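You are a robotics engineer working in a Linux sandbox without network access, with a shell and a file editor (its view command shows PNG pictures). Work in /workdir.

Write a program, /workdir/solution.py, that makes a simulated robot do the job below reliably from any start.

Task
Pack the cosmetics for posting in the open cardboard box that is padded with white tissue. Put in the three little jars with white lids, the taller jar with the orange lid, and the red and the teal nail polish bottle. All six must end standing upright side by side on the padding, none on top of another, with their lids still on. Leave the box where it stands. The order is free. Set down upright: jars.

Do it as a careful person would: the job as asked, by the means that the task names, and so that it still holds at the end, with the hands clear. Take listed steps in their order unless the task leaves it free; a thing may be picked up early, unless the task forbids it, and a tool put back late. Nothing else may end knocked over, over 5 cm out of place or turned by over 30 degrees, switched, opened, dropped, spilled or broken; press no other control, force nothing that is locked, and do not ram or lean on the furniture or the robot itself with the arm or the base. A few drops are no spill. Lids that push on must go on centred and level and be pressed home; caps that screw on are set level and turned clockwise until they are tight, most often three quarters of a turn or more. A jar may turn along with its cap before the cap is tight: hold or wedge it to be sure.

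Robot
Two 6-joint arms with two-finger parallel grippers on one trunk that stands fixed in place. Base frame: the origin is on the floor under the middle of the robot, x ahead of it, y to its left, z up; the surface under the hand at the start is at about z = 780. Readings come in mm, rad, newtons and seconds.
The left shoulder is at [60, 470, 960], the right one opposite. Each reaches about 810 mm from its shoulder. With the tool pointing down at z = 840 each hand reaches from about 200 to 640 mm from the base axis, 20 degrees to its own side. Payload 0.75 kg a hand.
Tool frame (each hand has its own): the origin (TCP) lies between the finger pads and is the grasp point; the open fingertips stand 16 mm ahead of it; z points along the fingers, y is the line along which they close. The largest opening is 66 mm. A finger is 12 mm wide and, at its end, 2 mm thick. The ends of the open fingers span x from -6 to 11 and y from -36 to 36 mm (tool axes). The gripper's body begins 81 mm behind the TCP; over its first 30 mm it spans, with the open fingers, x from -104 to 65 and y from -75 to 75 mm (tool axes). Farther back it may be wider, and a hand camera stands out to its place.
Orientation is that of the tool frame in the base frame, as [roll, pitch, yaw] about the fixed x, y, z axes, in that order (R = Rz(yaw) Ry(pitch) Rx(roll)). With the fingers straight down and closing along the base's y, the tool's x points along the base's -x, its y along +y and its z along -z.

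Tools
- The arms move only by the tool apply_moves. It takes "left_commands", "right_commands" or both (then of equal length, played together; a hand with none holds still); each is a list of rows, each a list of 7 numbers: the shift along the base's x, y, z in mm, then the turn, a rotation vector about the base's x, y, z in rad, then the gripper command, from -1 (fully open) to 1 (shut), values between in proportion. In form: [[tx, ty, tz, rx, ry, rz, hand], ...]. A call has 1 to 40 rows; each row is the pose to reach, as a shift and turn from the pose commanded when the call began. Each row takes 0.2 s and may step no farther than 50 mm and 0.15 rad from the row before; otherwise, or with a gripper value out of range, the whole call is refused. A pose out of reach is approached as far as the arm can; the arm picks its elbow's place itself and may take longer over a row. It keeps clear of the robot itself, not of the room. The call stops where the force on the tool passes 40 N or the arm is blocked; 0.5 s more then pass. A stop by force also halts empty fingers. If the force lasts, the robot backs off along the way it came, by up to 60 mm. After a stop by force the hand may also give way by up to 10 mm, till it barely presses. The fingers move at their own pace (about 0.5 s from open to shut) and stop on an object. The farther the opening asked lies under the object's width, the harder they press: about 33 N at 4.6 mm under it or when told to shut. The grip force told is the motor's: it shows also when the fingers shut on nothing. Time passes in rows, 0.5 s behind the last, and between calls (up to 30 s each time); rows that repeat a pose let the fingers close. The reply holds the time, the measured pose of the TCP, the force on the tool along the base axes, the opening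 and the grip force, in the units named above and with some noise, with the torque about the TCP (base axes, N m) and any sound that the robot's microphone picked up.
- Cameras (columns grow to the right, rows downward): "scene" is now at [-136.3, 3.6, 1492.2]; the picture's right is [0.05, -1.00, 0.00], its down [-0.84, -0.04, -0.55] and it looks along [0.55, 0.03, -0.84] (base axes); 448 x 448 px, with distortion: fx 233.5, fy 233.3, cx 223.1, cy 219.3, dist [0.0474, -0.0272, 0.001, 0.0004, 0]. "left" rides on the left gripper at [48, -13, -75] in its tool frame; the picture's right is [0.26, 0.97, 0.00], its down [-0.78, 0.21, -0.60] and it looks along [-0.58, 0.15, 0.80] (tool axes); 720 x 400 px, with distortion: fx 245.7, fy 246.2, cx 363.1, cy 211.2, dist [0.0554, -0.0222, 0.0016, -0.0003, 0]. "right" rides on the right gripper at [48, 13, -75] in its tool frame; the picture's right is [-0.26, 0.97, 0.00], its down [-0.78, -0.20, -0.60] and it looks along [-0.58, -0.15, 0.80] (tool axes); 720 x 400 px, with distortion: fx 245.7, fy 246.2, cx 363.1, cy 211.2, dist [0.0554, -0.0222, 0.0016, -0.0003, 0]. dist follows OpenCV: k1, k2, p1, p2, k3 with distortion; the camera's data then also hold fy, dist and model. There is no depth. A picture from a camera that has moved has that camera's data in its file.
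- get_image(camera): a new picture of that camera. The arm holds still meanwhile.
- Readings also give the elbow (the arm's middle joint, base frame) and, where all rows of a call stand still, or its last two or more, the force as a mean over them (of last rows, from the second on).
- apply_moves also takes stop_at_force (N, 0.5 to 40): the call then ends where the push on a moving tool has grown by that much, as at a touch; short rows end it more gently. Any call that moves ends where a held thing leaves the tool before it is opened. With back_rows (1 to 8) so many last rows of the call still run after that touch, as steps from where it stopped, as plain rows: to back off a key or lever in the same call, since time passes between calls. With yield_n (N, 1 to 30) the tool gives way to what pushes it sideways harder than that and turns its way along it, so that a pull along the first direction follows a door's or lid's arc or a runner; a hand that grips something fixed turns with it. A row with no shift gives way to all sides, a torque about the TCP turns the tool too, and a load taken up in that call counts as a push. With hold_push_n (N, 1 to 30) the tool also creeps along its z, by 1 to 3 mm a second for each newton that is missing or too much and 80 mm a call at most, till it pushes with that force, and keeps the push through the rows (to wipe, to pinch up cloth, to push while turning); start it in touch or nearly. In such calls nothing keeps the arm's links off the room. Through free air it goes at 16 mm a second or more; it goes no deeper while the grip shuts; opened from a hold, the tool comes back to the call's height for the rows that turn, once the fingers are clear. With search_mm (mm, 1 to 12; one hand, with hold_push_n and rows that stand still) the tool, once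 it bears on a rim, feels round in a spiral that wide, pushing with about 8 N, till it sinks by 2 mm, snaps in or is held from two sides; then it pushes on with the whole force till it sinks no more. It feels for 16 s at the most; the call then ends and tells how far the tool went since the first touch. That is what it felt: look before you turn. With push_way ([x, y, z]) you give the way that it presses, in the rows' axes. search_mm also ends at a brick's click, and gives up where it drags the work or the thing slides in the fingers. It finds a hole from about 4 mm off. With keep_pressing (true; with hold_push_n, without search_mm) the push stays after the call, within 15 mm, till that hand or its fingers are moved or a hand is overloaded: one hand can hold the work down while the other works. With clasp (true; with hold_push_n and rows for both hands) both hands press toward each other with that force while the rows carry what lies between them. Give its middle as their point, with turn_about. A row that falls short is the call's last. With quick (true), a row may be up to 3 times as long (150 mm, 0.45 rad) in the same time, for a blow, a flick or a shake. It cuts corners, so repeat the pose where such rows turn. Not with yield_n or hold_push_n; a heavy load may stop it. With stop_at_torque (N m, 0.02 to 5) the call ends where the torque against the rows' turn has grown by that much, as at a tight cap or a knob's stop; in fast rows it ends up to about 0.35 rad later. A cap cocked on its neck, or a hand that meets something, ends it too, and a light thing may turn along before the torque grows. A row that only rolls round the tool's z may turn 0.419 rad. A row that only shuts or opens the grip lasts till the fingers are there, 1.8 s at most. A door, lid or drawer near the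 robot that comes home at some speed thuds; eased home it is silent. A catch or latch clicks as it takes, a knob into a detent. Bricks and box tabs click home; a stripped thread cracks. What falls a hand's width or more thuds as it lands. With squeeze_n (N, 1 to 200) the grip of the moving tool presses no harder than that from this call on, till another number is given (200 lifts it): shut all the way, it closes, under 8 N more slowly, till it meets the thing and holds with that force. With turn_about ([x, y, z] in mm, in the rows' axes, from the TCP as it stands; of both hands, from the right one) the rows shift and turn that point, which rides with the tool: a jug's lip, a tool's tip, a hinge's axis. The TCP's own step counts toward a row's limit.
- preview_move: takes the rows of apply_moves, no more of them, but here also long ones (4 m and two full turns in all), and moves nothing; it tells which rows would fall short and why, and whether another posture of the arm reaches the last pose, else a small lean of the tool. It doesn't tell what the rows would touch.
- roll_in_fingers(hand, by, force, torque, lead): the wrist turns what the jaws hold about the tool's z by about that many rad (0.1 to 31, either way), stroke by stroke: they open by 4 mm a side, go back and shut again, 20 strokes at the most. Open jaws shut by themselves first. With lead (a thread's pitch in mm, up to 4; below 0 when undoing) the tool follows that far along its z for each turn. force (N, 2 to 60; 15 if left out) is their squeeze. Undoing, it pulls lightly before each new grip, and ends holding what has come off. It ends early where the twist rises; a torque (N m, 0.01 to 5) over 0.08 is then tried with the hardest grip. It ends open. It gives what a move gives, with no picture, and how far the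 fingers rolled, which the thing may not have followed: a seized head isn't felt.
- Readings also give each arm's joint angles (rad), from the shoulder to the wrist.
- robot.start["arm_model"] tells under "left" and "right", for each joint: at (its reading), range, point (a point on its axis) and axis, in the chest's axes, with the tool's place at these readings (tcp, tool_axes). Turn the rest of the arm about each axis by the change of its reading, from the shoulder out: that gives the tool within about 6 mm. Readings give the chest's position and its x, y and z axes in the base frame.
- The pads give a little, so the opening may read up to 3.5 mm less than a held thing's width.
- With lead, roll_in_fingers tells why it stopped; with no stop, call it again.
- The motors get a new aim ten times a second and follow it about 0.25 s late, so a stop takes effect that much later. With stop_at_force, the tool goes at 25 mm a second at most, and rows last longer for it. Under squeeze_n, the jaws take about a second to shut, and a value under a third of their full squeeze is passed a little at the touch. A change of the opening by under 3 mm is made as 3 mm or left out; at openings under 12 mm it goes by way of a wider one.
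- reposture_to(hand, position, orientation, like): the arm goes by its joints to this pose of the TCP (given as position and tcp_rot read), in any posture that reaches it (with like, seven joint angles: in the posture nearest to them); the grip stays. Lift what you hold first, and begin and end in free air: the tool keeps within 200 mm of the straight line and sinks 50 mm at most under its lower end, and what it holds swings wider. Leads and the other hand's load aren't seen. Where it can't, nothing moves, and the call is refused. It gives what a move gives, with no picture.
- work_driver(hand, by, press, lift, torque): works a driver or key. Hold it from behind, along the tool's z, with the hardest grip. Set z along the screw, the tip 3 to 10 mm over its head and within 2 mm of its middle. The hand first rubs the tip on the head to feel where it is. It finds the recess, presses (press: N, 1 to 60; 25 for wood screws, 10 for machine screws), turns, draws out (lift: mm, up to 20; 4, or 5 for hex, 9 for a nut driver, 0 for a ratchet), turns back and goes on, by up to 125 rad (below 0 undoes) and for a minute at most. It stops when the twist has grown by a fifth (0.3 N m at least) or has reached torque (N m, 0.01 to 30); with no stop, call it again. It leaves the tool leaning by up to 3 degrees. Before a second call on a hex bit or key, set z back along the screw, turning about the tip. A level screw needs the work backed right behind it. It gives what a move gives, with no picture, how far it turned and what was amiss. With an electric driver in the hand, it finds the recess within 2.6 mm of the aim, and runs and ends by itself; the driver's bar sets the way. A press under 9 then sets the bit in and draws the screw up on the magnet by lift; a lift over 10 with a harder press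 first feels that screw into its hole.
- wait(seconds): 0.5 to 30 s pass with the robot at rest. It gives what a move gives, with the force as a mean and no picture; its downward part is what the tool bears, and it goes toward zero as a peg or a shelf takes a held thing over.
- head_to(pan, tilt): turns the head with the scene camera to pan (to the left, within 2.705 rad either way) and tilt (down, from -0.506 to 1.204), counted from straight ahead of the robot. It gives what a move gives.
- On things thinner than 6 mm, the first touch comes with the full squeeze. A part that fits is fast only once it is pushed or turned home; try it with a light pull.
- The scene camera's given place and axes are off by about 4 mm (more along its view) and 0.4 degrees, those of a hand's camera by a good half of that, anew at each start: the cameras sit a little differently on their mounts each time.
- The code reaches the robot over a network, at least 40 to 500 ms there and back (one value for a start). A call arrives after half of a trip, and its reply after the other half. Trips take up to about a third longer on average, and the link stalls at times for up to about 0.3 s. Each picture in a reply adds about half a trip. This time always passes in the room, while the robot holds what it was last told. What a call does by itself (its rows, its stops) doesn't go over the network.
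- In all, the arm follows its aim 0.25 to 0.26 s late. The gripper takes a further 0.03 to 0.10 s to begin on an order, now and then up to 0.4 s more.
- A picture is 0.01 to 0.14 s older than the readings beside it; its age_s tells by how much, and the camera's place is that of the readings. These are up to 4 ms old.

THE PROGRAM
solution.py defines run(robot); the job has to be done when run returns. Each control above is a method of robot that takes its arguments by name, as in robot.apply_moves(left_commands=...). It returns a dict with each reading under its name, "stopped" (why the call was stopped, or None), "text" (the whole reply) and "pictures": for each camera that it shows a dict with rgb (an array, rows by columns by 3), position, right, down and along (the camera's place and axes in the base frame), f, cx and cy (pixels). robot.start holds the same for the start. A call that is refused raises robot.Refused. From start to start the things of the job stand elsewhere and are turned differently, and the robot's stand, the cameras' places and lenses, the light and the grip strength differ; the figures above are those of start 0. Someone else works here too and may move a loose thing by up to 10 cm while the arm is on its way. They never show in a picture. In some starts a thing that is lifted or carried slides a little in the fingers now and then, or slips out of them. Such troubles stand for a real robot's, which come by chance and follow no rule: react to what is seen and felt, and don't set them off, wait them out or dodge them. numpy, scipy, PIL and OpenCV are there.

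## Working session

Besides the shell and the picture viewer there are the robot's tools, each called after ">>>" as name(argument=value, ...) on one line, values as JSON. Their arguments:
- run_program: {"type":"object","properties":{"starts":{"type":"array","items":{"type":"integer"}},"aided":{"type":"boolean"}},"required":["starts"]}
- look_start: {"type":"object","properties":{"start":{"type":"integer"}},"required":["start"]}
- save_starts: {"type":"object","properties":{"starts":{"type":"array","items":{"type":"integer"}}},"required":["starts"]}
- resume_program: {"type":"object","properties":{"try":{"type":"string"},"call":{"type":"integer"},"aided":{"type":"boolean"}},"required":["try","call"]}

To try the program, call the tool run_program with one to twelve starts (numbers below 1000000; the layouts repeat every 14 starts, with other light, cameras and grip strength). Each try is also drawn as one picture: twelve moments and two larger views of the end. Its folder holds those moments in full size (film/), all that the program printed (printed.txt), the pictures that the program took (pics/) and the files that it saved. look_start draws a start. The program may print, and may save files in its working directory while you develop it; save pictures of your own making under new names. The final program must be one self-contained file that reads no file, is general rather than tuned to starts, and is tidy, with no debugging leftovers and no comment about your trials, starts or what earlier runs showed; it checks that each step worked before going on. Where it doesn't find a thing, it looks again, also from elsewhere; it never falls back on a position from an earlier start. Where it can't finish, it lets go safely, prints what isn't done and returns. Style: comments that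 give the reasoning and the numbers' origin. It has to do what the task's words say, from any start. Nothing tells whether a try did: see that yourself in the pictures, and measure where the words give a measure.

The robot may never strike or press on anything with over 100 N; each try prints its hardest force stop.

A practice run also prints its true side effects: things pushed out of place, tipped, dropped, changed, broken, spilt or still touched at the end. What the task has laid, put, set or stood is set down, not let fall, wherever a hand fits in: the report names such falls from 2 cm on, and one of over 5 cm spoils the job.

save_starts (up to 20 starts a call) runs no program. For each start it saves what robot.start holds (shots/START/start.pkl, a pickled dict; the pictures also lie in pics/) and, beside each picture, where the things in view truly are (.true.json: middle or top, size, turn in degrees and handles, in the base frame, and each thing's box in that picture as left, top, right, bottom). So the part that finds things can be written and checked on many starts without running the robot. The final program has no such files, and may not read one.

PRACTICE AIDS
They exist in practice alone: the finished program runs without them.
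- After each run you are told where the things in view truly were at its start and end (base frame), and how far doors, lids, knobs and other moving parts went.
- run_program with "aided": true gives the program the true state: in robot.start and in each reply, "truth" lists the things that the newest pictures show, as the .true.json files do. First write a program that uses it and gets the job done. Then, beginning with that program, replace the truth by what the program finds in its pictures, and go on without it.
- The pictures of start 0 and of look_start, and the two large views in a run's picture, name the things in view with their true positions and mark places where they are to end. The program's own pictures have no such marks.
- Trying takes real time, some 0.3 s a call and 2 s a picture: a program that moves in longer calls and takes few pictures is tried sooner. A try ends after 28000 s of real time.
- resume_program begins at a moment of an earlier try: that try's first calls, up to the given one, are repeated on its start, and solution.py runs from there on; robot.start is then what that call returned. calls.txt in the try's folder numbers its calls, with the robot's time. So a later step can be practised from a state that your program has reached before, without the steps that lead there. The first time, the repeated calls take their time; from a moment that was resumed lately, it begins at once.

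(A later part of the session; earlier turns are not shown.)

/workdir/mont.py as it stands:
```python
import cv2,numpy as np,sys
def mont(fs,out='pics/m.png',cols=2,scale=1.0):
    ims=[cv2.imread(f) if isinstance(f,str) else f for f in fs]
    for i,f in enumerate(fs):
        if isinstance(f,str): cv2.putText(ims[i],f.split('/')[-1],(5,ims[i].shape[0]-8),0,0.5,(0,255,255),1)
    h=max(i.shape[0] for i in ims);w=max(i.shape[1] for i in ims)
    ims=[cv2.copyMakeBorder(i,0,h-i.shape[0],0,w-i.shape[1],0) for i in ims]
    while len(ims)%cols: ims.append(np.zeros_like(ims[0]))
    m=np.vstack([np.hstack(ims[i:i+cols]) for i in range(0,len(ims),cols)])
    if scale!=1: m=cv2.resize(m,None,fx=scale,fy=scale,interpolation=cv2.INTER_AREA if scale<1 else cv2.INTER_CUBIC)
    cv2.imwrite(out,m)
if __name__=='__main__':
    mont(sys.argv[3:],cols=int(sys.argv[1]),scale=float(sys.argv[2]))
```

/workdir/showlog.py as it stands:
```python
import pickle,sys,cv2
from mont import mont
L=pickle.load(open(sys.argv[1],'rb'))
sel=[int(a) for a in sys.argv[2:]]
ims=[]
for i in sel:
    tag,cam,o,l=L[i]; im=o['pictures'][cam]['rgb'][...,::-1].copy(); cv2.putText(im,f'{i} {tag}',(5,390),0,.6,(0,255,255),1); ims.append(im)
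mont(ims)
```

View /workdir/pics/m.png

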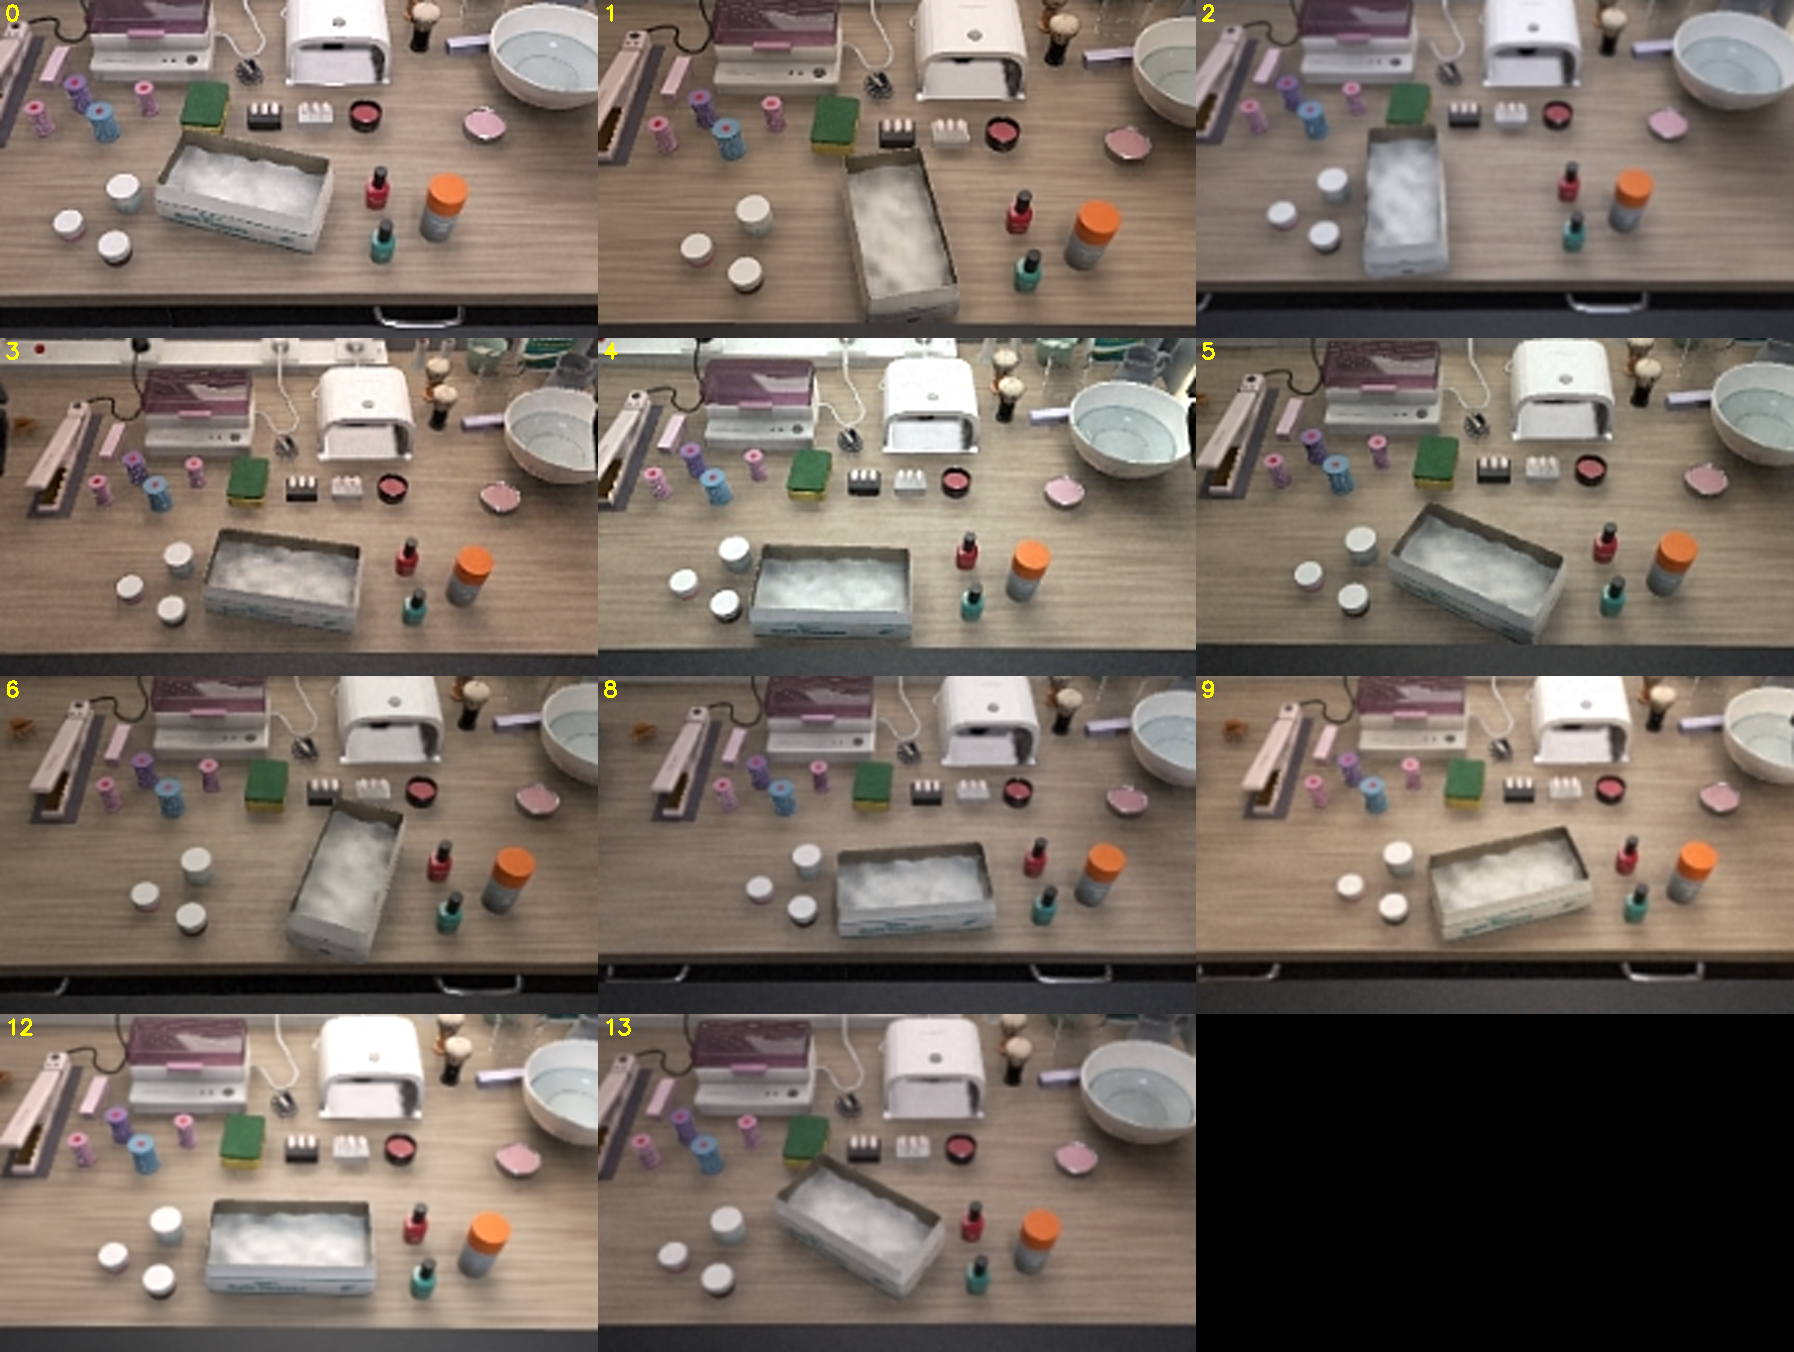

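```bash
cd /workdir && python showlog.py runs/005_start4/log.pkl 1 3 5 6 7 9 10 11 12 13 && cp pics/m.png pics/a.png && python showlog.py runs/003_start0/log.pkl 6 7 8 9 10 11 12 13 14 && cp pics/m.png pics/b.png
```

```text
(no output)
```

View /workdir/pics/a.png

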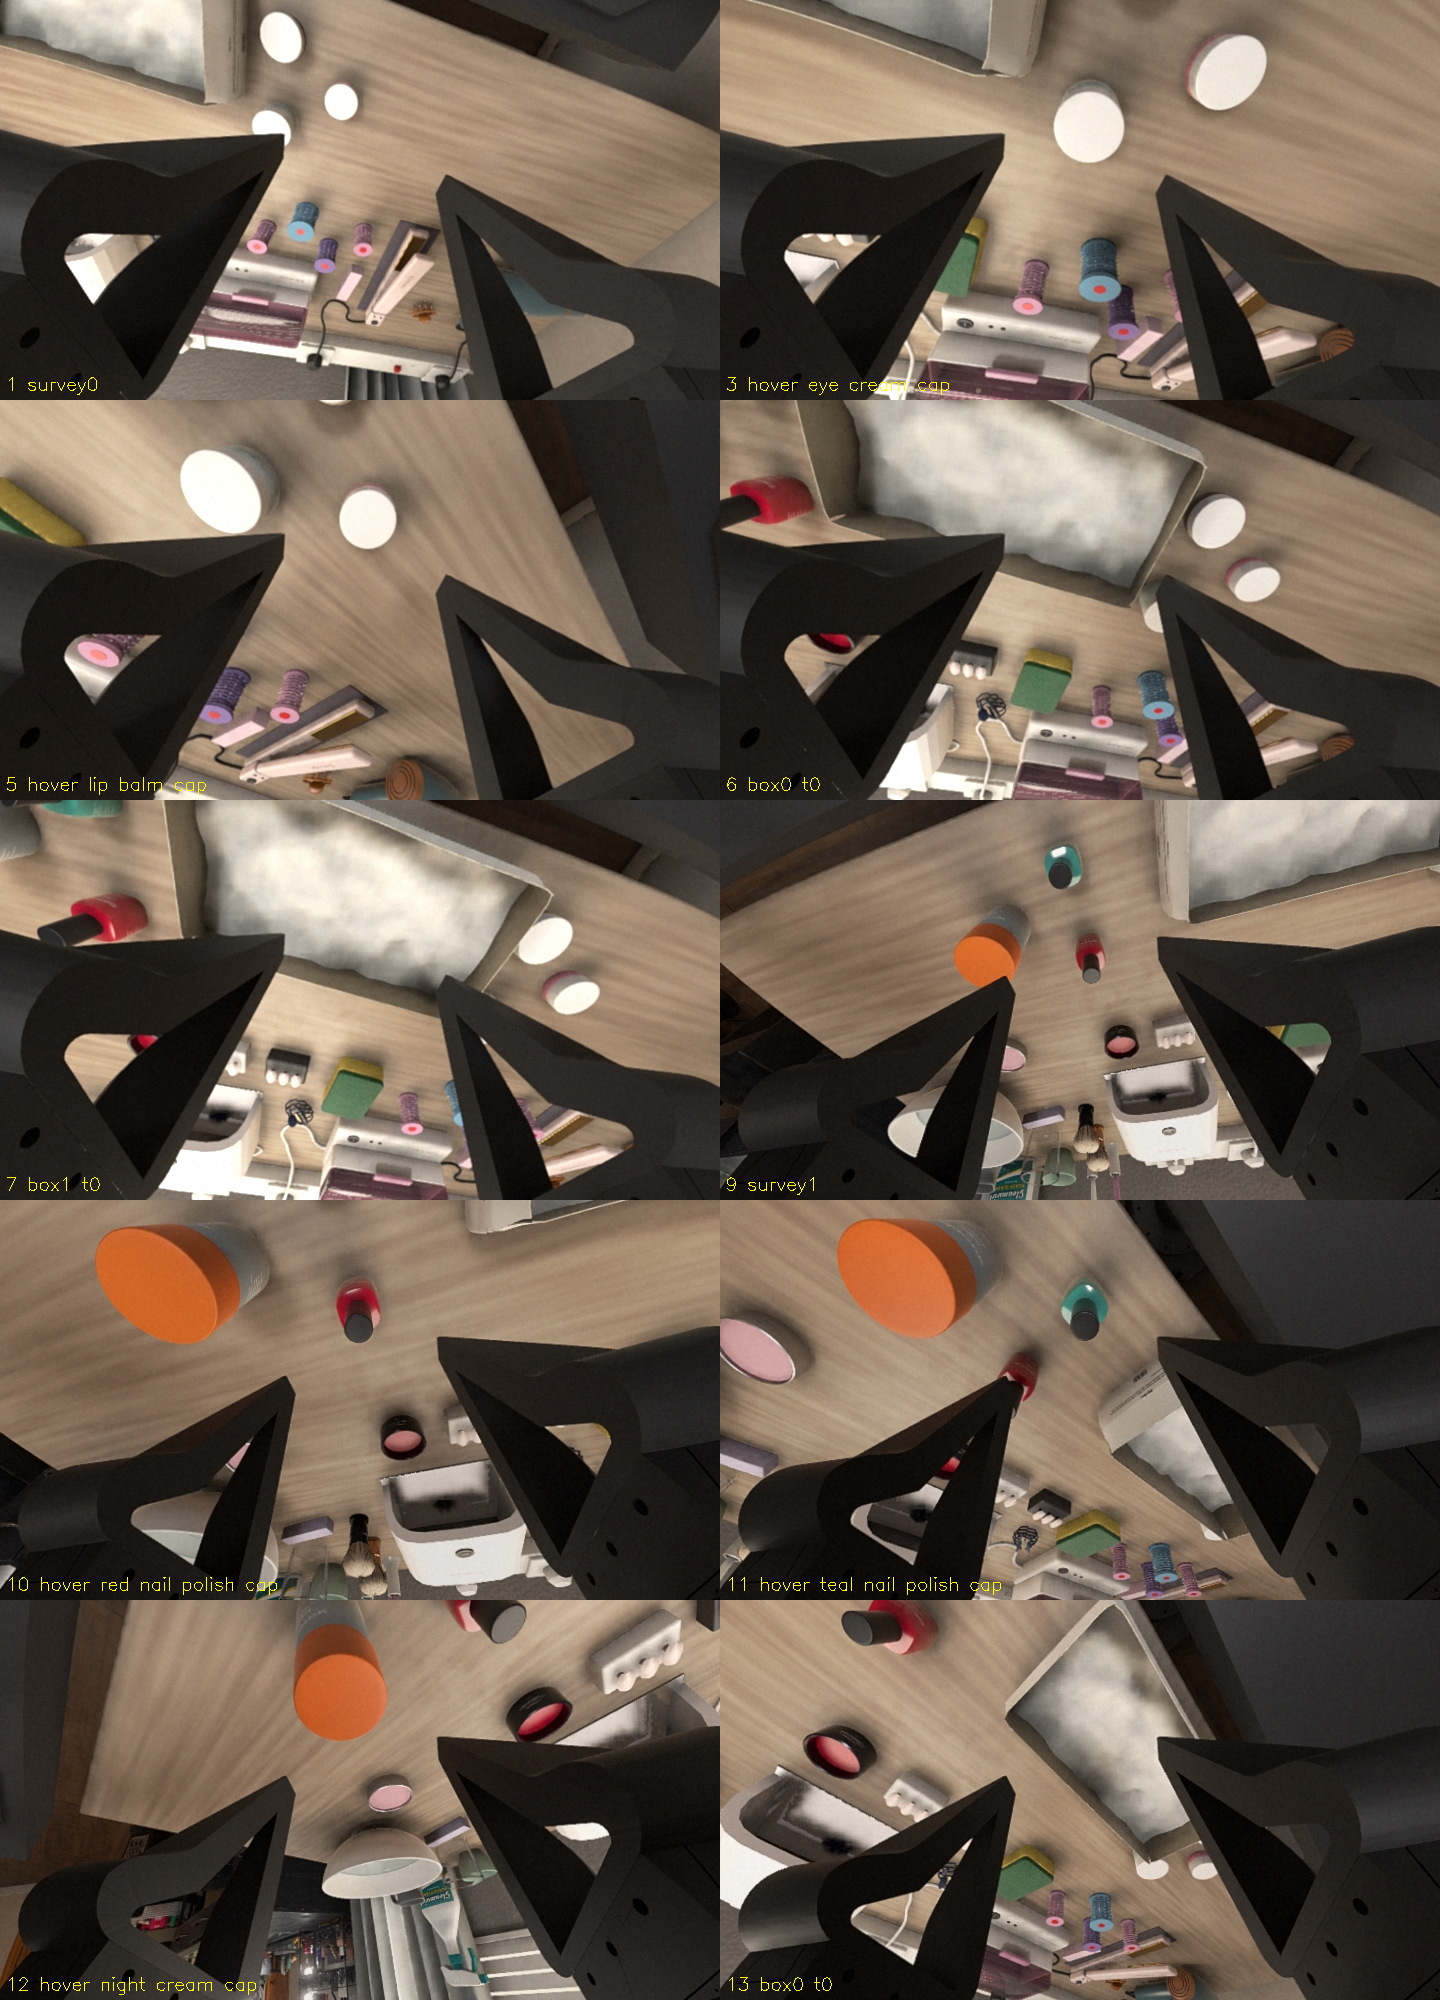

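View /workdir/pics/b.png

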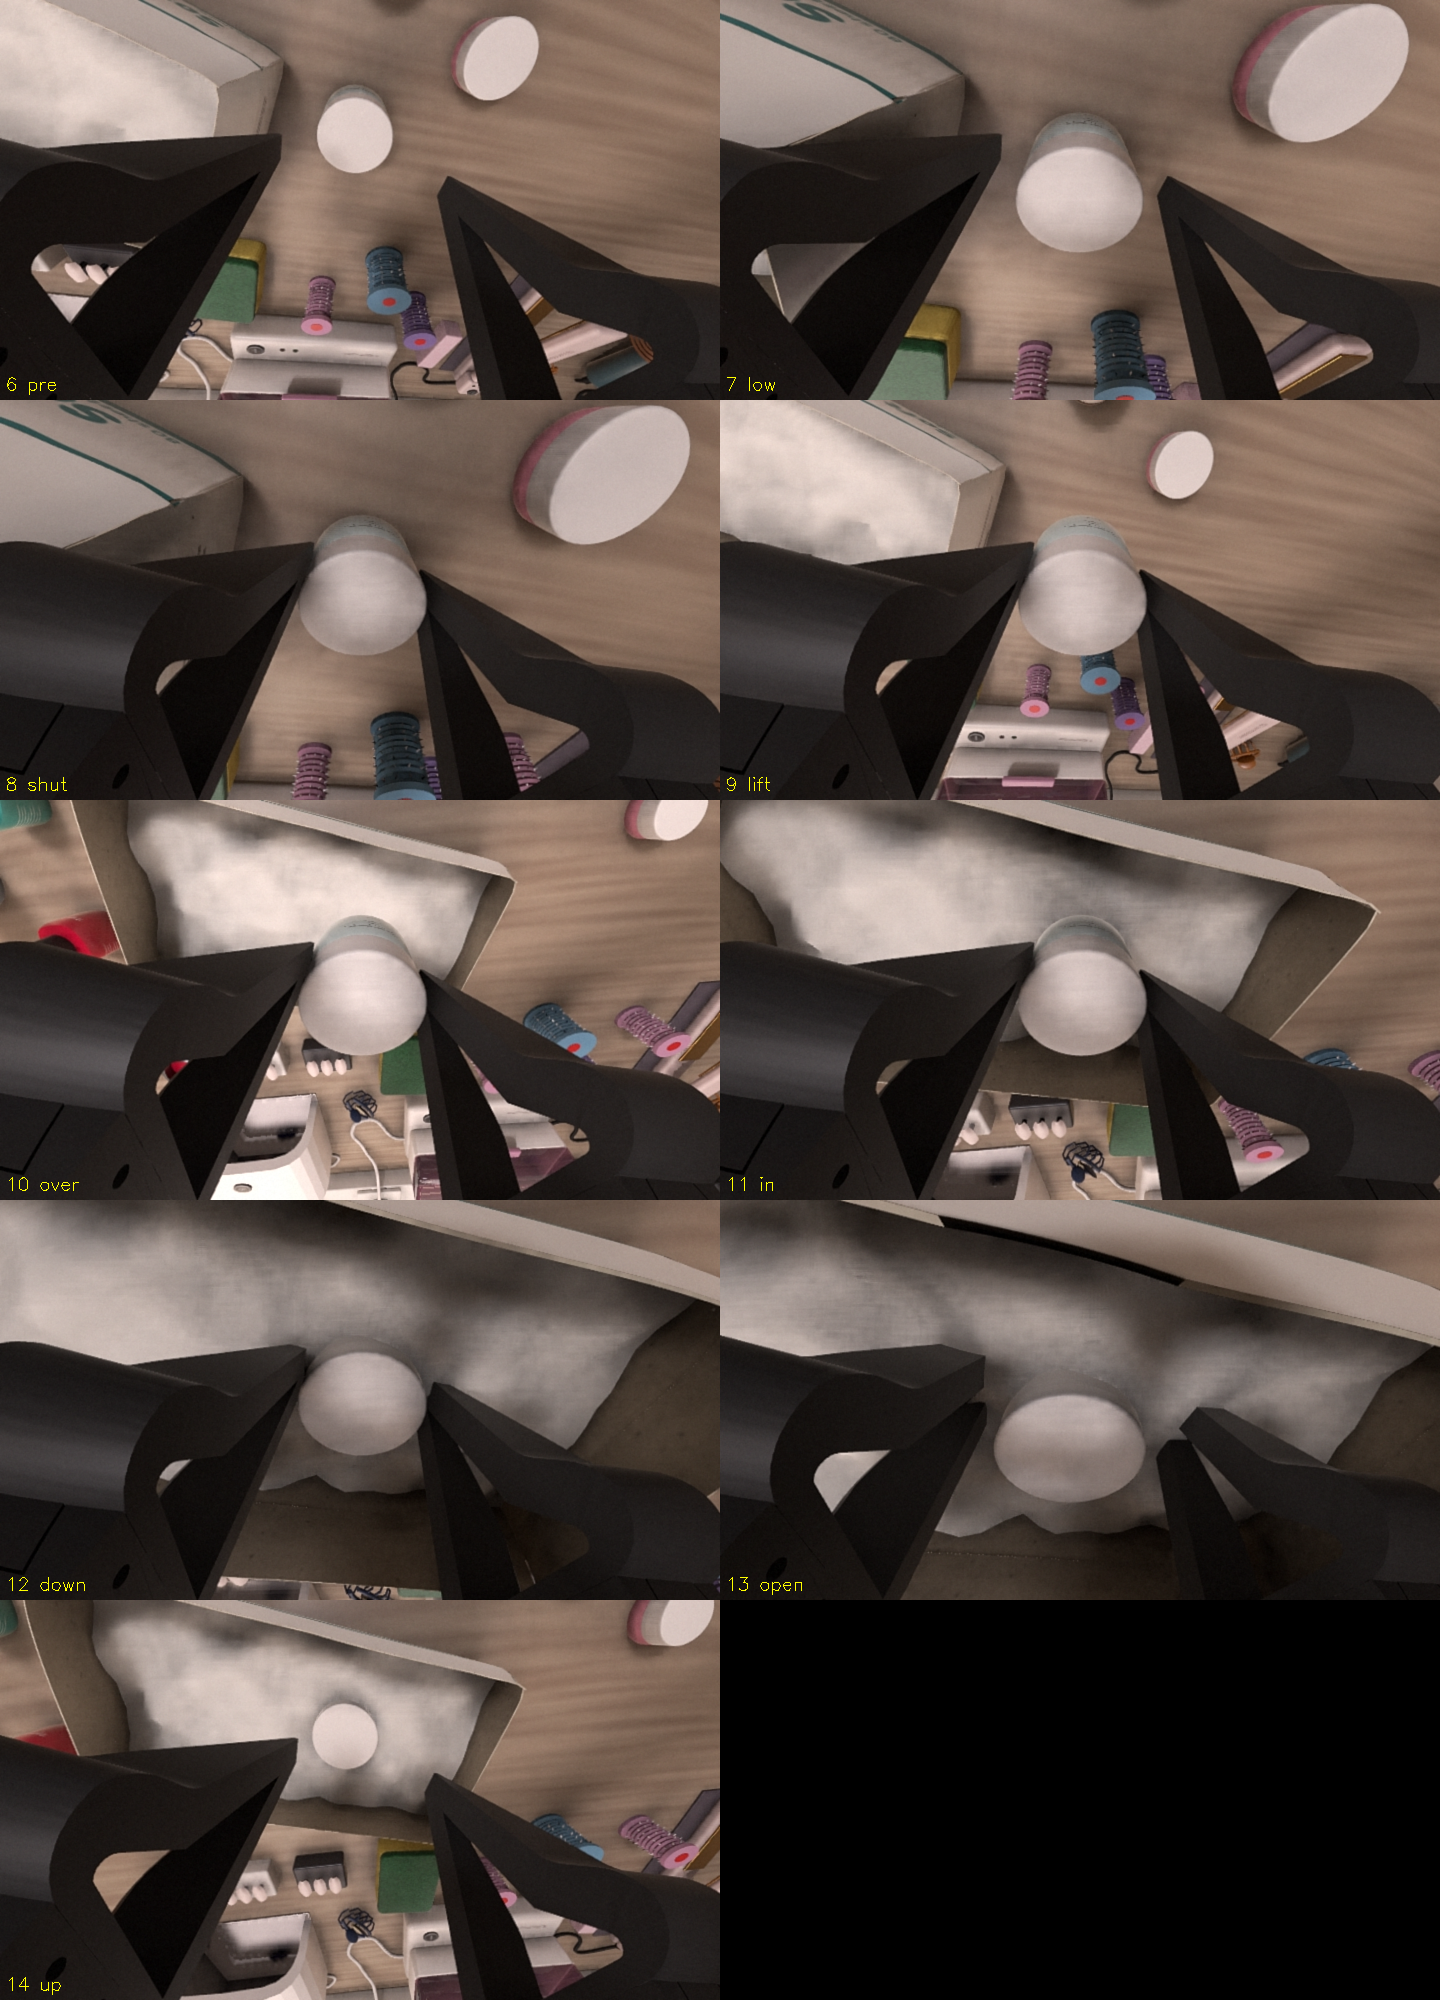

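```bash
mkdir -p /workdir/src && cd /workdir && cat > src/a_head.py <<'E'
"""Pack six cosmetics upright, side by side, into the padded cardboard box.

The head camera finds the box and the items to about a centimetre. The arms'
readings are off by some millimetres and degrees, so each grasp and each descent
into the box is aimed with the camera of the hand that makes it. The hand is
almost as wide as the box, so spots and hand poses are planned for all items
together. Units: mm, rad, N; base frame unless said otherwise.
"""
from dataclasses import dataclass

import cv2
import numpy as np
from scipy.optimize import least_squares
from scipy.spatial.transform import Rotation

TABLE = 780.0                               # height of the table top, as given
BOX_HALF = np.array([116.0, 59.0])          # half length and width of the box, outside
BOX_INNER = np.array([111.0, 54.0])         # the same inside: the walls are 5 mm thick
BOX_RIM, BOX_FLOOR = 72.0, 3.0              # above the table; the tissue gives way fully
# The strip of table on which the job's things stand, as centre and half size.
# It starts at the table's edge and ends where the other belongings begin.
WORK_AREA = np.array([345.0, 0.0]), np.array([165.0, 430.0])
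UP = np.array([0.0, 0.0, 1.0])
RNG = np.random.default_rng(0)


@dataclass(eq=False)
class Item:
    """One thing to pack: its measures, and what is known of it at present."""
    name: str
    colour: str
    cap: float                # radius of the lid or cap, by which it is found and held
    radius: float             # radius of the room it takes
    height: float
    cap_low: float            # height of the lowest edge of the cap that shows clearly
    grip: float               # height of the TCP above its foot when it is held
    xy: np.ndarray = None     # where it stands on the table
    spot: np.ndarray = None   # where it stands in the box, in the box's axes


def cosmetics():
    """The items with their measured sizes, in packing order.

    Low ones go first, as the hand has to go deepest for them. Each is held as
    high as the pads allow, which keeps the wide part of the fingers out of the box.
    """
    return [Item('lip balm', 'white', 19, 19, 26, 26, 23),
            Item('brow wax', 'white', 20, 20, 30, 30, 26),
            Item('eye cream', 'white', 22, 22, 40, 40, 35),
            Item('red nail polish', 'red', 9, 18, 72, 40, 62),
            Item('teal nail polish', 'teal', 9, 18, 72, 40, 62),
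            Item('night cream', 'orange', 24.5, 24.5, 97, 67, 86)]


def turn(vector):
    """Rotation matrix of a rotation vector."""
    return Rotation.from_rotvec(vector).as_matrix()


def turn_vector(matrix):
    return Rotation.from_matrix(matrix).as_rotvec()


def wrap(angle, period=2 * np.pi):
    return (angle + period / 2) % period - period / 2


def box_to_base(box, spot):
    """Base x, y of points given in the axes of the box (x, y, yaw)."""
    return box[:2] + spot @ turn(UP * box[2])[:2, :2].T


def base_to_box(box, xy):
    return (xy - box[:2]) @ turn(UP * box[2])[:2, :2]
E
cat > src/b_see.py <<'E'


# ------------------------------------------------------------------- seeing

def step_up(value, at, width):
    """Soft threshold: 0 well under `at`, 1 well over it."""
    return 0.5 + 0.5 * np.tanh((value - at) / width)


class View:
    """One picture, freed of distortion, with its camera's pose and colour maps."""

    def __init__(self, picture):
        self.axes = np.array([picture['right'], picture['down'], picture['along']], float).T
        self.eye = np.array(picture['position'], float)
        self.focal = np.array([picture['f'], picture['fy']])
        self.middle = np.array([picture['cx'], picture['cy']])
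        lens = np.array([[picture['f'], 0, picture['cx']], [0, picture['fy'], picture['cy']], [0, 0, 1]])
        dist = np.array(picture['dist'], float)
        rgb = np.asarray(picture['rgb'], np.float32)
        self.rgb = cv2.GaussianBlur(cv2.undistort(rgb, lens, dist), (0, 0), 0.6)
        # 1 where the picture shows the room, 0 on its border and on the robot's own hand.
        self.free = (cv2.undistort(np.ones(rgb.shape[:2], np.float32), lens, dist) > 0.99).astype(np.float32)
        self.read_colours()

    def read_colours(self):
        """Rate colours as log ratios to the wooden top, which cancels light and colour cast."""
        log = np.log(self.rgb + 8)
        grid = self.grid(*WORK_AREA, 6, TABLE)
        seen = self.sample(log, grid)[self.sample(self.free, grid) > 0.99]
        # Wood is neither dark nor neutral; the box, the floor and the robot are one or both.
        wood = seen[(seen.mean(1) > np.log(70)) & (seen[:, 0] - seen[:, 2] > 0.08)]
        wood = np.median(wood if len(wood) > 20 else log.reshape(-1, 3), axis=0)
        red, green, blue = (log - wood).transpose(2, 0, 1)
        bright, warm, tint = (red + green + blue) / 3, red - blue, green - (red + blue) / 2
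        # Thresholds lie half way between the wood (0) and each colour's own value.
        neutral = step_up(-warm, 0.1, 0.06) * step_up(warm, -0.5, 0.1)
        self.colour = {
            'pale': neutral * step_up(bright, -0.55, 0.15),
            'white': step_up(bright - warm, 0.3, 0.2) * step_up(-warm, 0.05, 0.06),
            'black': step_up(-np.maximum(red, green), 0.6, 0.25),
            'orange': step_up(warm, 0.6, 0.2) * step_up(tint + 0.25 * warm, 0.0, 0.1),
            'red': step_up(red - green, 0.5, 0.2) * step_up(-tint - 0.25 * warm, 0.0, 0.1),
            'teal': step_up(green - red, 0.4, 0.2)}
        # For edges plain values are used, as logs would shift a blurred edge to its dark side.
        red, green, blue = (self.rgb / np.exp(wood)).transpose(2, 0, 1)
        self.grey = (red + green + blue) / 3
        black = -np.maximum(np.maximum(red, green), blue)
        self.cap_image = {'white': blue, 'orange': red - blue, 'red': black, 'teal': black}

    def pixels(self, points):
        local = (points - self.eye) @ self.axes
        return self.middle + self.focal * local[..., :2] / np.maximum(local[..., 2:], 1.0)

    def sample(self, image, points):
        """Values of an image at a two-dimensional array of points in the room."""
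        return cv2.remap(image, self.pixels(points).astype(np.float32), None, cv2.INTER_LINEAR)

    def hide(self, points, margin):
        """Mark what the convex body round these points covers, and `margin` px more."""
        hull = cv2.convexHull(self.pixels(points).clip(-5000, 5000).astype(np.int32))
        cv2.fillConvexPoly(self.free, hull, 0)
        cv2.polylines(self.free, [hull], True, 0, 2 * margin + 1)

    @staticmethod
    def grid(centre, half, pitch, z):
        steps = [np.arange(-n, n + 1) * pitch for n in np.ceil(np.broadcast_to(half, 2) / pitch)]
        x, y = np.meshgrid(centre[0] + steps[0], centre[1] + steps[1], indexing='ij')
        return np.dstack([x, y, np.full_like(x, z)])

    def match(self, colour, grid, inside, around):
        """For each grid point: the colour's share inside a shape less its share round it."""
        seen = self.sample(self.colour[colour] * self.free, grid)
        kernel = inside / inside.sum() - around / around.sum()
        return cv2.filter2D(seen, -1, kernel.astype(np.float32), borderType=cv2.BORDER_REPLICATE)


def fit_outline(view, image, outline, guess, sigma, slack):
    """Fit a known outline to the edges of an image.

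    A pose is (x, y, z, yaw, relative change of size), `sigma` how far each may be
    off the guess, `slack` how far (mm) the real edges may stray from the model.
    outline(pose) gives points, their tangents (anticlockwise from above) and
    whether the image falls outward (1), rises (-1) or may do either (0).
    Returns the pose and the share of the visible outline that lies on edges.
    """
    guess = np.array(guess, float)
    sigma = np.maximum(sigma, 1e-6)
    pose, share = guess.copy(), 0.0
    for spread in (1.0, 0.3, 0.1, 0.0):
        points, tangents, sign = outline(pose)
        at = view.pixels(points)
        along = view.pixels(points + 0.1 * tangents) - at
        normal = along[:, ::-1] * [-1, 1] / (np.linalg.norm(along, axis=1)[:, None] + 1e-9)
        # How many pixels each point moves outward for one sigma of each parameter.
        arm = (points - pose[:3]) * [1, 1, 0]
        motions = [*np.eye(3), np.cross(UP, arm), arm]
        gain = np.array([((view.pixels(points + 0.01 * s * m) - at) * normal).sum(1) * 100
                         for m, s in zip(motions, sigma)]).T
        band = 1.0 + slack * view.focal[0] / np.linalg.norm(points - view.eye, axis=1)
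        span = min(np.median(2.5 * spread * np.linalg.norm(gain, axis=1) + 2 * band) + 2, 80)
        offsets = np.arange(-span, span, 0.5)
        lines = (at[:, None] + offsets[:, None] * normal[:, None]).astype(np.float32)
        free = cv2.remap(view.free, lines, None, cv2.INTER_LINEAR) > 0.99
        visible = free[:, len(offsets) // 2]
        if visible.sum() < 10:
            return guess, 0.0
        # The four strongest edges across each point, to a fraction of a pixel.
        slope = -np.gradient(cv2.GaussianBlur(cv2.remap(image, lines, None, cv2.INTER_CUBIC), (7, 1), 1.2), 0.5, axis=1)
        slope = np.where(sign[:, None] == 0, abs(slope), sign[:, None] * slope)
        before, here, after = slope[:, :-2], slope[:, 1:-1], slope[:, 2:]
        peak = np.where((here > before) & (here >= after) & free[:, 1:-1], here, 0).clip(0)
        where = offsets[1:-1] + 0.25 * (after - before) / np.maximum(2 * here - before - after, 1e-9)
        best = np.argsort(-peak, axis=1)[:, :4]
        peak, where = np.take_along_axis(peak, best, 1), np.take_along_axis(where, best, 1)
        # Wood grain and noise slope by under 0.02 of the wood's brightness a pixel.
        weight = step_up(peak, 0.03, 0.015) * np.sqrt(peak / (peak[:, :1] + 1e-9))

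        def support(shifts, width):
            miss = ((shifts @ gain.T)[..., None] - where) / width[:, None]
            return weight * (1 - miss ** 2).clip(0)

        # A random search finds the right edges; least squares then settles on them.
        start = (pose - guess) / sigma
        tries = np.vstack([np.zeros(5), RNG.normal(size=(1500 if spread else 0, 5)) * spread])
        width = band + 0.3 * spread * np.linalg.norm(gain, axis=1)
        shift = tries[np.argmax(support(tries, width).max(2).sum(1) - ((start + tries) ** 2).sum(1))]
        for _ in range(4):
            near = support(shift, width)
            trust = near.max(1) * 4 / band ** 2
            target = where[np.arange(len(where)), near.argmax(1)]
            shift = np.linalg.solve(gain.T * trust @ gain + np.eye(5), gain.T @ (trust * target) - start)
        pose = pose + shift * sigma
        share = float(np.mean(support(shift, band).max(1)[visible] > 0.3))
    return pose, share


def fit_cap(view, item, top, sigma):
    """Fit an upright item's cap; the pose is that of the middle of its top."""
    angles = np.linspace(0, 2 * np.pi, 48, endpoint=False)
    outward = np.c_[np.cos(angles), np.sin(angles), 0 * angles]

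    def outline(pose):
        points = pose[:3] + outward * item.cap * (1 + pose[4])
        facing = ((view.eye - points) * outward).sum(1) > 0
        points[facing, 2] -= item.height - item.cap_low
        return points, np.cross(UP, outward), np.ones(len(points))

    return fit_outline(view, view.cap_image[item.colour], outline, [*top, 0, 0], sigma, 0.2)


def search_item(view, item, centre, half, table=TABLE):
    """Places within `half` of `centre` where the colours suit the item, best first."""
    pitch = 2.0
    if item.colour in ('red', 'teal'):      # a coloured bottle under a black cap
        parts = [(item.colour, 22, 15.0), ('black', 66, item.cap)]
    else:
        parts = [(item.colour, item.height - 0.3 * (item.height - item.cap_low), item.cap)]
    scores = []
    for colour, height, radius in parts:
        grid = view.grid(centre, half + 34, pitch, table + height)
        distance = np.linalg.norm(view.grid((0, 0), 34, pitch, 0), axis=2)
        scores.append(view.match(colour, grid, distance < radius, abs(distance - radius - 6) < 4).clip(0))
    score = scores[0] if len(scores) == 1 else np.sqrt(scores[0] * (scores[1] + 0.2))
    peaks = (score == cv2.dilate(score, np.ones((15, 15)))) & (score > 0.2)
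    peaks &= (abs(grid[..., :2] - centre) <= half).all(2)
    order = np.argsort(-score[peaks])
    return list(zip(grid[peaks][order, :2], score[peaks][order]))


def fit_box(view, box, sigma, table=TABLE):
    """Fit the box's rim; returns (x, y, yaw), the table's height as seen, and the share."""
    corners = np.array([[1, -1], [1, 1], [-1, 1], [-1, -1], [1, -1]]) * (BOX_HALF - 1.5)
    spots, tangents = [], []
    for a, b in zip(corners, corners[1:]):
        length = np.linalg.norm(b - a)
        for s in np.arange(8, length - 7, 5):
            spots.append([*(a + (b - a) * s / length), 0])
            tangents.append([*((b - a) / length), 0])

    def outline(pose):
        axes = turn(UP * pose[3])
        points, along = pose[:3] + spots @ axes.T, tangents @ axes.T
        # Where the dark inner face of a wall shows, the picture brightens at the rim.
        inner_face = ((view.eye - points) * np.cross(UP, along)).sum(1) > 10
        return points, along, np.where(inner_face, -1, 0)

    pose, share = fit_outline(view, view.grey, outline, [*box[:2], table + BOX_RIM, box[2], 0], sigma, 1.2)
    return pose[[0, 1, 3]], pose[2] - BOX_RIM, share


def search_box(view):
    """Find the box as a pale rectangle of its size, then fit its rim; None if it isn't seen."""
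    pitch, best = 4.0, (0.0, None)
    # Padding and outer walls make one pale patch, which lies a little under half the box's height.
    grid = view.grid(WORK_AREA[0], WORK_AREA[1] + 60, pitch, TABLE + 28)
    offsets = view.grid((0, 0), 160, pitch, 0)[..., :2]
    allowed = (abs(grid[..., :2] - WORK_AREA[0]) <= WORK_AREA[1]).all(2)
    for yaw in np.radians(np.arange(0, 180, 5)):
        outside = (abs(base_to_box(np.array([0, 0, yaw]), offsets)) - BOX_HALF).max(2)
        score = view.match('pale', grid, outside < 0, abs(outside - 20) < 10) * allowed
        if score.max() > best[0]:
            best = score.max(), np.r_[grid.reshape(-1, 3)[score.argmax(), :2], yaw]
    if best[0] < 0.35:
        return None
    box, _, share = fit_box(view, best[1], [8, 8, 0, 0.06, 0.0])
    return box if share > 0.5 else None
E
cat > lib.py <<'E'
import glob,pickle,sys,time
src=''.join(open(f).read() for f in sorted(glob.glob('/workdir/src/[a-y]_*.py')))
open('/workdir/main.py','w').write(src)
import importlib,main
from main import *
from mont import mont
NS=[0,1,2,3,4,5,6,8,9,12,13]
def load(n): return pickle.load(open(f'runs/005_start{n}/log.pkl','rb')),pickle.load(open(f'runs/005_start{n}/truth.pkl','rb'))
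def tname(it): return it.name+' cap'
def draw(im,v,P,col,k=1,off=(0,0)):
    for u in (v.pixels(P)-off+.5)*k-.5: cv2.circle(im,tuple((u.clip(-1e4,1e4)*16).astype(int)),12,col,-1,cv2.LINE_AA,4)
def ring(c,r,n=24):
    a=np.linspace(0,2*np.pi,n,endpoint=False);return np.array(c)+np.c_[r*np.cos(a),r*np.sin(a),0*a]
def rim(box,z,half=BOX_HALF):
    c=np.array([[1,-1],[1,1],[-1,1],[-1,-1],[1,-1]])*half
    s=np.vstack([np.linspace(a,b,25) for a,b in zip(c,c[1:])]);return np.c_[box_to_base(box,s),np.full(len(s),z)]
def bgr(v): return np.ascontiguousarray(v.rgb[...,::-1].clip(0,255).astype(np.uint8))
np.set_printoptions(suppress=True,precision=1,linewidth=200)
E
cat > t1.py <<'E'
from lib import *
ims=[]
for n in NS:
    L,T=load(n); t=time.time(); v=View(L[0][2]['pictures']['scene']); b=search_box(v); tb=T['tissue box']
    s=f'{n} box {b[:2]-tb["centre"][:2]} {np.degrees(wrap(b[2]-np.radians(tb["yaw"]),np.pi)):.1f} sh {fit_box(v,b,[2,2,0,.01,0])[2]:.2f} |'
    im=cv2.resize(bgr(v)[140:270,110:340],None,fx=2.6,fy=2.6,interpolation=cv2.INTER_CUBIC);draw(im,v,rim(b,852),(0,255,0),2.6,(110,140))
    its=cosmetics()
    for it in its[1:2]+its[3:]:
        c=search_item(v,it,*WORK_AREA); c=[k for k in c if (abs(base_to_box(b,k[0]))>BOX_HALF).any()]
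        s+=f'\n    {it.colour} {[round(float(k[1]),2) for k in c[:5]]}'
        for xy,sc in c[:3 if it.colour=='white' else 1]:
            nm=min([i for i in its],key=lambda i:np.linalg.norm(xy-T[tname(i)]['centre'][:2]))
            p,sh=fit_cap(v,it,[*xy,780+it.height],[3,3,0,0,.1 if it.colour=='white' else 0])
            s+=f' {nm.name[:3]} {xy-T[tname(nm)]["centre"][:2]}{p[:2]-T[tname(nm)]["centre"][:2]} {sh:.2f} {p[4]:.2f}'
            draw(im,v,ring(p[:3],it.cap*(1+p[4])),(255,0,0),2.6,(110,140))
    print(s,f'{time.time()-t:.1f}s');ims.append(im)
mont(ims,cols=3)
E
python t1.py
```

```text
0 box [-29.1  -1.2] 0.5 sh 0.67 |
    white [0.88, 0.85, 0.71, 0.3, 0.24] bro [-13.   0.][-13.2   0.1] 1.00 0.01 lip [-17.  -2.][-16.4  -1.8] 1.00 -0.08 eye [-5.  4.][-6.   4.3] 1.00 0.09
    red [0.69] red [-23.   4.][-27.5   6.1] 0.46 -0.00
    teal [0.61, 0.21] tea [-19.   4.][-10.4   2.7] 1.00 -0.00
    orange [0.63] nig [-19.   6.][-11.6   3.1] 1.00 -0.00 0.6s
1 box [-17.1  -1.5] -0.4 sh 0.72 |
    white [0.89, 0.87, 0.69, 0.6, 0.46] bro [-3.  0.][-2.2 -0.4] 1.00 0.01 lip [-3. -2.][-4.  -1.5] 1.00 -0.05 eye [7. 2.][6.2 2.4] 1.00 0.11
    red [0.66, 0.21] red [-11.   0.][-1.5 -2.8] 1.00 -0.00
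    teal [0.62, 0.25, 0.22] tea [-11.   0.][-3.2 -2.6] 1.00 -0.00
    orange [0.64, 0.21] nig [-11.   2.][-3.3 -2.8] 1.00 -0.00 0.5sTraceback (most recent call last):
  File "/workdir/t1.py", line 5, in <module>
    s=f'{n} box {b[:2]-tb["centre"][:2]} {np.degrees(wrap(b[2]-np.radians(tb["yaw"]),np.pi)):.1f} sh {fit_box(v,b,[2,2,0,.01,0])[2]:.2f} |'
                 ~^^^^
TypeError: 'NoneType' object is not subscriptable
```

```bash
cd /workdir && sed -i 's/pitch, TABLE + 28)/pitch, TABLE + 8)/; s/return box if share > 0.5 else None/return box if share > 0.0 else None/' src/b_see.py && python t1.py
```

```text
0 box [-18.3  -4.1] 0.8 sh 0.60 |
    white [0.88, 0.85, 0.71, 0.3, 0.24] bro [-13.   0.][-13.2   0.1] 1.00 0.01 lip [-17.  -2.][-16.4  -1.8] 1.00 -0.08 eye [-5.  4.][-6.   4.3] 1.00 0.09
    red [0.69] red [-23.   4.][-27.5   6.1] 0.46 -0.00
    teal [0.61, 0.21] tea [-19.   4.][-10.4   2.7] 1.00 -0.00
    orange [0.63] nig [-19.   6.][-11.6   3.1] 1.00 -0.00 0.5s
1 box [2.3 2.1] -0.2 sh 0.65 |
    white [0.89, 0.87, 0.69, 0.6, 0.46] bro [-3.  0.][-2.2 -0.4] 1.00 0.01 lip [-3. -2.][-4.  -1.5] 1.00 -0.05 eye [7. 2.][6.2 2.4] 1.00 0.11
    red [0.66, 0.21] red [-11.   0.][-1.5 -2.8] 1.00 -0.00
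    teal [0.62, 0.25, 0.22] tea [-11.   0.][-3.2 -2.6] 1.00 -0.00
    orange [0.64, 0.21] nig [-11.   2.][-3.3 -2.8] 1.00 -0.00 0.5s
2 box [ 8.5 -2.7] -0.2 sh 0.49 |
    white [0.84, 0.81, 0.66] bro [1. 0.][0.9 0.5] 1.00 0.03 lip [-1. -2.][-1.6 -1.2] 1.00 -0.04 eye [9. 4.][9.9 4.6] 1.00 0.11
    red [0.58] red [-9.  2.][-14.1   2.9] 0.50 -0.00
    teal [0.54] tea [-7.  0.][ 3.  -0.7] 0.98 -0.00
    orange [0.64] nig [-5.  2.][ 1.7 -0.3] 0.92 -0.00 0.5s
3 box [-18.2   5.1] 0.9 sh 0.52 |
    white [0.88, 0.84, 0.74, 0.65, 0.5] bro [-13.  -8.][-13.4  -8.9] 1.00 -0.03 lip [-17. -12.][-16.5 -12.2] 1.00 -0.07 eye [-7. -6.][-7.8 -6.4] 1.00 0.08
    red [0.59] red [-25.   0.][-28.9   2.2] 0.50 -0.00
    teal [0.54, 0.24, 0.2, 0.2] tea [-21.   0.][-12.7  -3. ] 1.00 -0.00
    orange [0.66] nig [-19.   2.][-13.7  -0.6] 1.00 -0.00 0.5s
4 box [4.6 9.6] -0.7 sh 0.48 |
    white [0.88, 0.84, 0.71, 0.59, 0.5] bro [-3.  2.][-2.6  2. ] 1.00 -0.01 lip [-5.  0.][-5.1 -0.6] 1.00 -0.06 eye [3. 6.][3.4 5.6] 1.00 0.10
    red [0.62] red [-15.   6.][-19.5   8.6] 0.50 -0.00
    teal [0.57, 0.24, 0.21, 0.21] tea [-11.   6.][-3.2  4.7] 0.88 -0.00
    orange [0.64] nig [-11.   8.][-5.   6.4] 1.00 -0.00 0.5s
5 box [13.3 -7.5] -0.1 sh 0.63 |
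    white [0.88, 0.86, 0.66, 0.23] bro [11.  2.][11.3  2.1] 1.00 0.01 lip [9. 0.][9.5 1. ] 1.00 -0.05 eye [19.  4.][19.9  4.9] 1.00 0.12
    red [0.56] red [1. 2.][-3.9  5.2] 0.50 -0.00
    teal [0.58] tea [1. 4.][9.7 0.9] 1.00 -0.00
    orange [0.62] nig [3. 4.][9.2 0.7] 1.00 -0.00 0.5s
6 box [3.8 2.1] 0.1 sh 0.79 |
    white [0.88, 0.86, 0.66, 0.24] bro [-5.  4.][-5.3  3.5] 1.00 -0.01 lip [-9.  2.][-8.9  1.7] 1.00 -0.06 eye [1. 6.][1.7 6.1] 1.00 0.09
    red [0.6] red [-15.  12.][-19.1  15. ] 0.52 -0.00
    teal [0.56] tea [-11.  12.][-2.4  8. ] 1.00 -0.00
    orange [0.63] nig [-11.  14.][-3.6 10. ] 1.00 -0.00 0.5s
8 box [-2.4  1.4] -0.0 sh 0.62 |
    white [0.85, 0.83, 0.58, 0.21] bro [ 3. -6.][ 2.5 -5.4] 1.00 0.02 lip [ 1. -6.][-0.3 -6.9] 1.00 -0.06 eye [11. -2.][10.9 -3.1] 1.00 0.10
    red [0.56] red [-7. -2.][-10.1   0.3] 0.50 -0.00
    teal [0.57] tea [-5. -2.][ 3.9 -5.6] 1.00 -0.00
    orange [0.62] nig [-5.  0.][ 3.5 -5. ] 1.00 -0.00 0.4s
9 box [ 6.7 11.9] 3.6 sh 0.60 |
    white [0.84, 0.83, 0.52] bro [5. 8.][5.2 7.6] 1.00 0.04 lip [5. 8.][3.3 7.4] 1.00 -0.04 eye [15. 12.][15.9 10.8] 1.00 0.12
    red [0.56] red [-1.  8.][-3.7  9.5] 0.52 -0.00
    teal [0.55] tea [1. 6.][8.7 4.3] 1.00 -0.00
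    orange [0.62] nig [-1.  8.][9.1 3.2] 1.00 -0.00 0.5s
12 box [-1.2  3.2] 0.1 sh 0.54 |
    white [0.86, 0.84, 0.6, 0.45, 0.44] bro [ 5. -4.][ 4.4 -3.7] 1.00 0.03 lip [ 3. -6.][ 2.6 -5. ] 1.00 -0.05 eye [13.  0.][12.5 -0.6] 1.00 0.12
    red [0.56] red [-7. -2.][-11.7  -0. ] 0.50 -0.00
    teal [0.57, 0.24, 0.21, 0.21] tea [-5. -2.][ 2.1 -4.8] 0.90 -0.00
    orange [0.63] nig [-3. -2.][ 2.5 -4.6] 1.00 -0.00 0.5s
13 box [ 4.1 -8.7] 0.5 sh 0.55 |
    white [0.87, 0.84, 0.6, 0.58, 0.45] bro [3. 0.][2.9 0.1] 1.00 0.02 lip [ 1. -2.][ 0.5 -1.6] 1.00 -0.06 eye [11.  6.][10.   4.4] 1.00 0.11
    red [0.59] red [-5.  4.][1.9 3.6] 0.67 -0.00
    teal [0.55, 0.23, 0.21, 0.2] tea [-3.  4.][3.  3.1] 0.85 -0.00
    orange [0.69] nig [-1.  6.][3.8 4.7] 0.90 -0.00 0.5s
```

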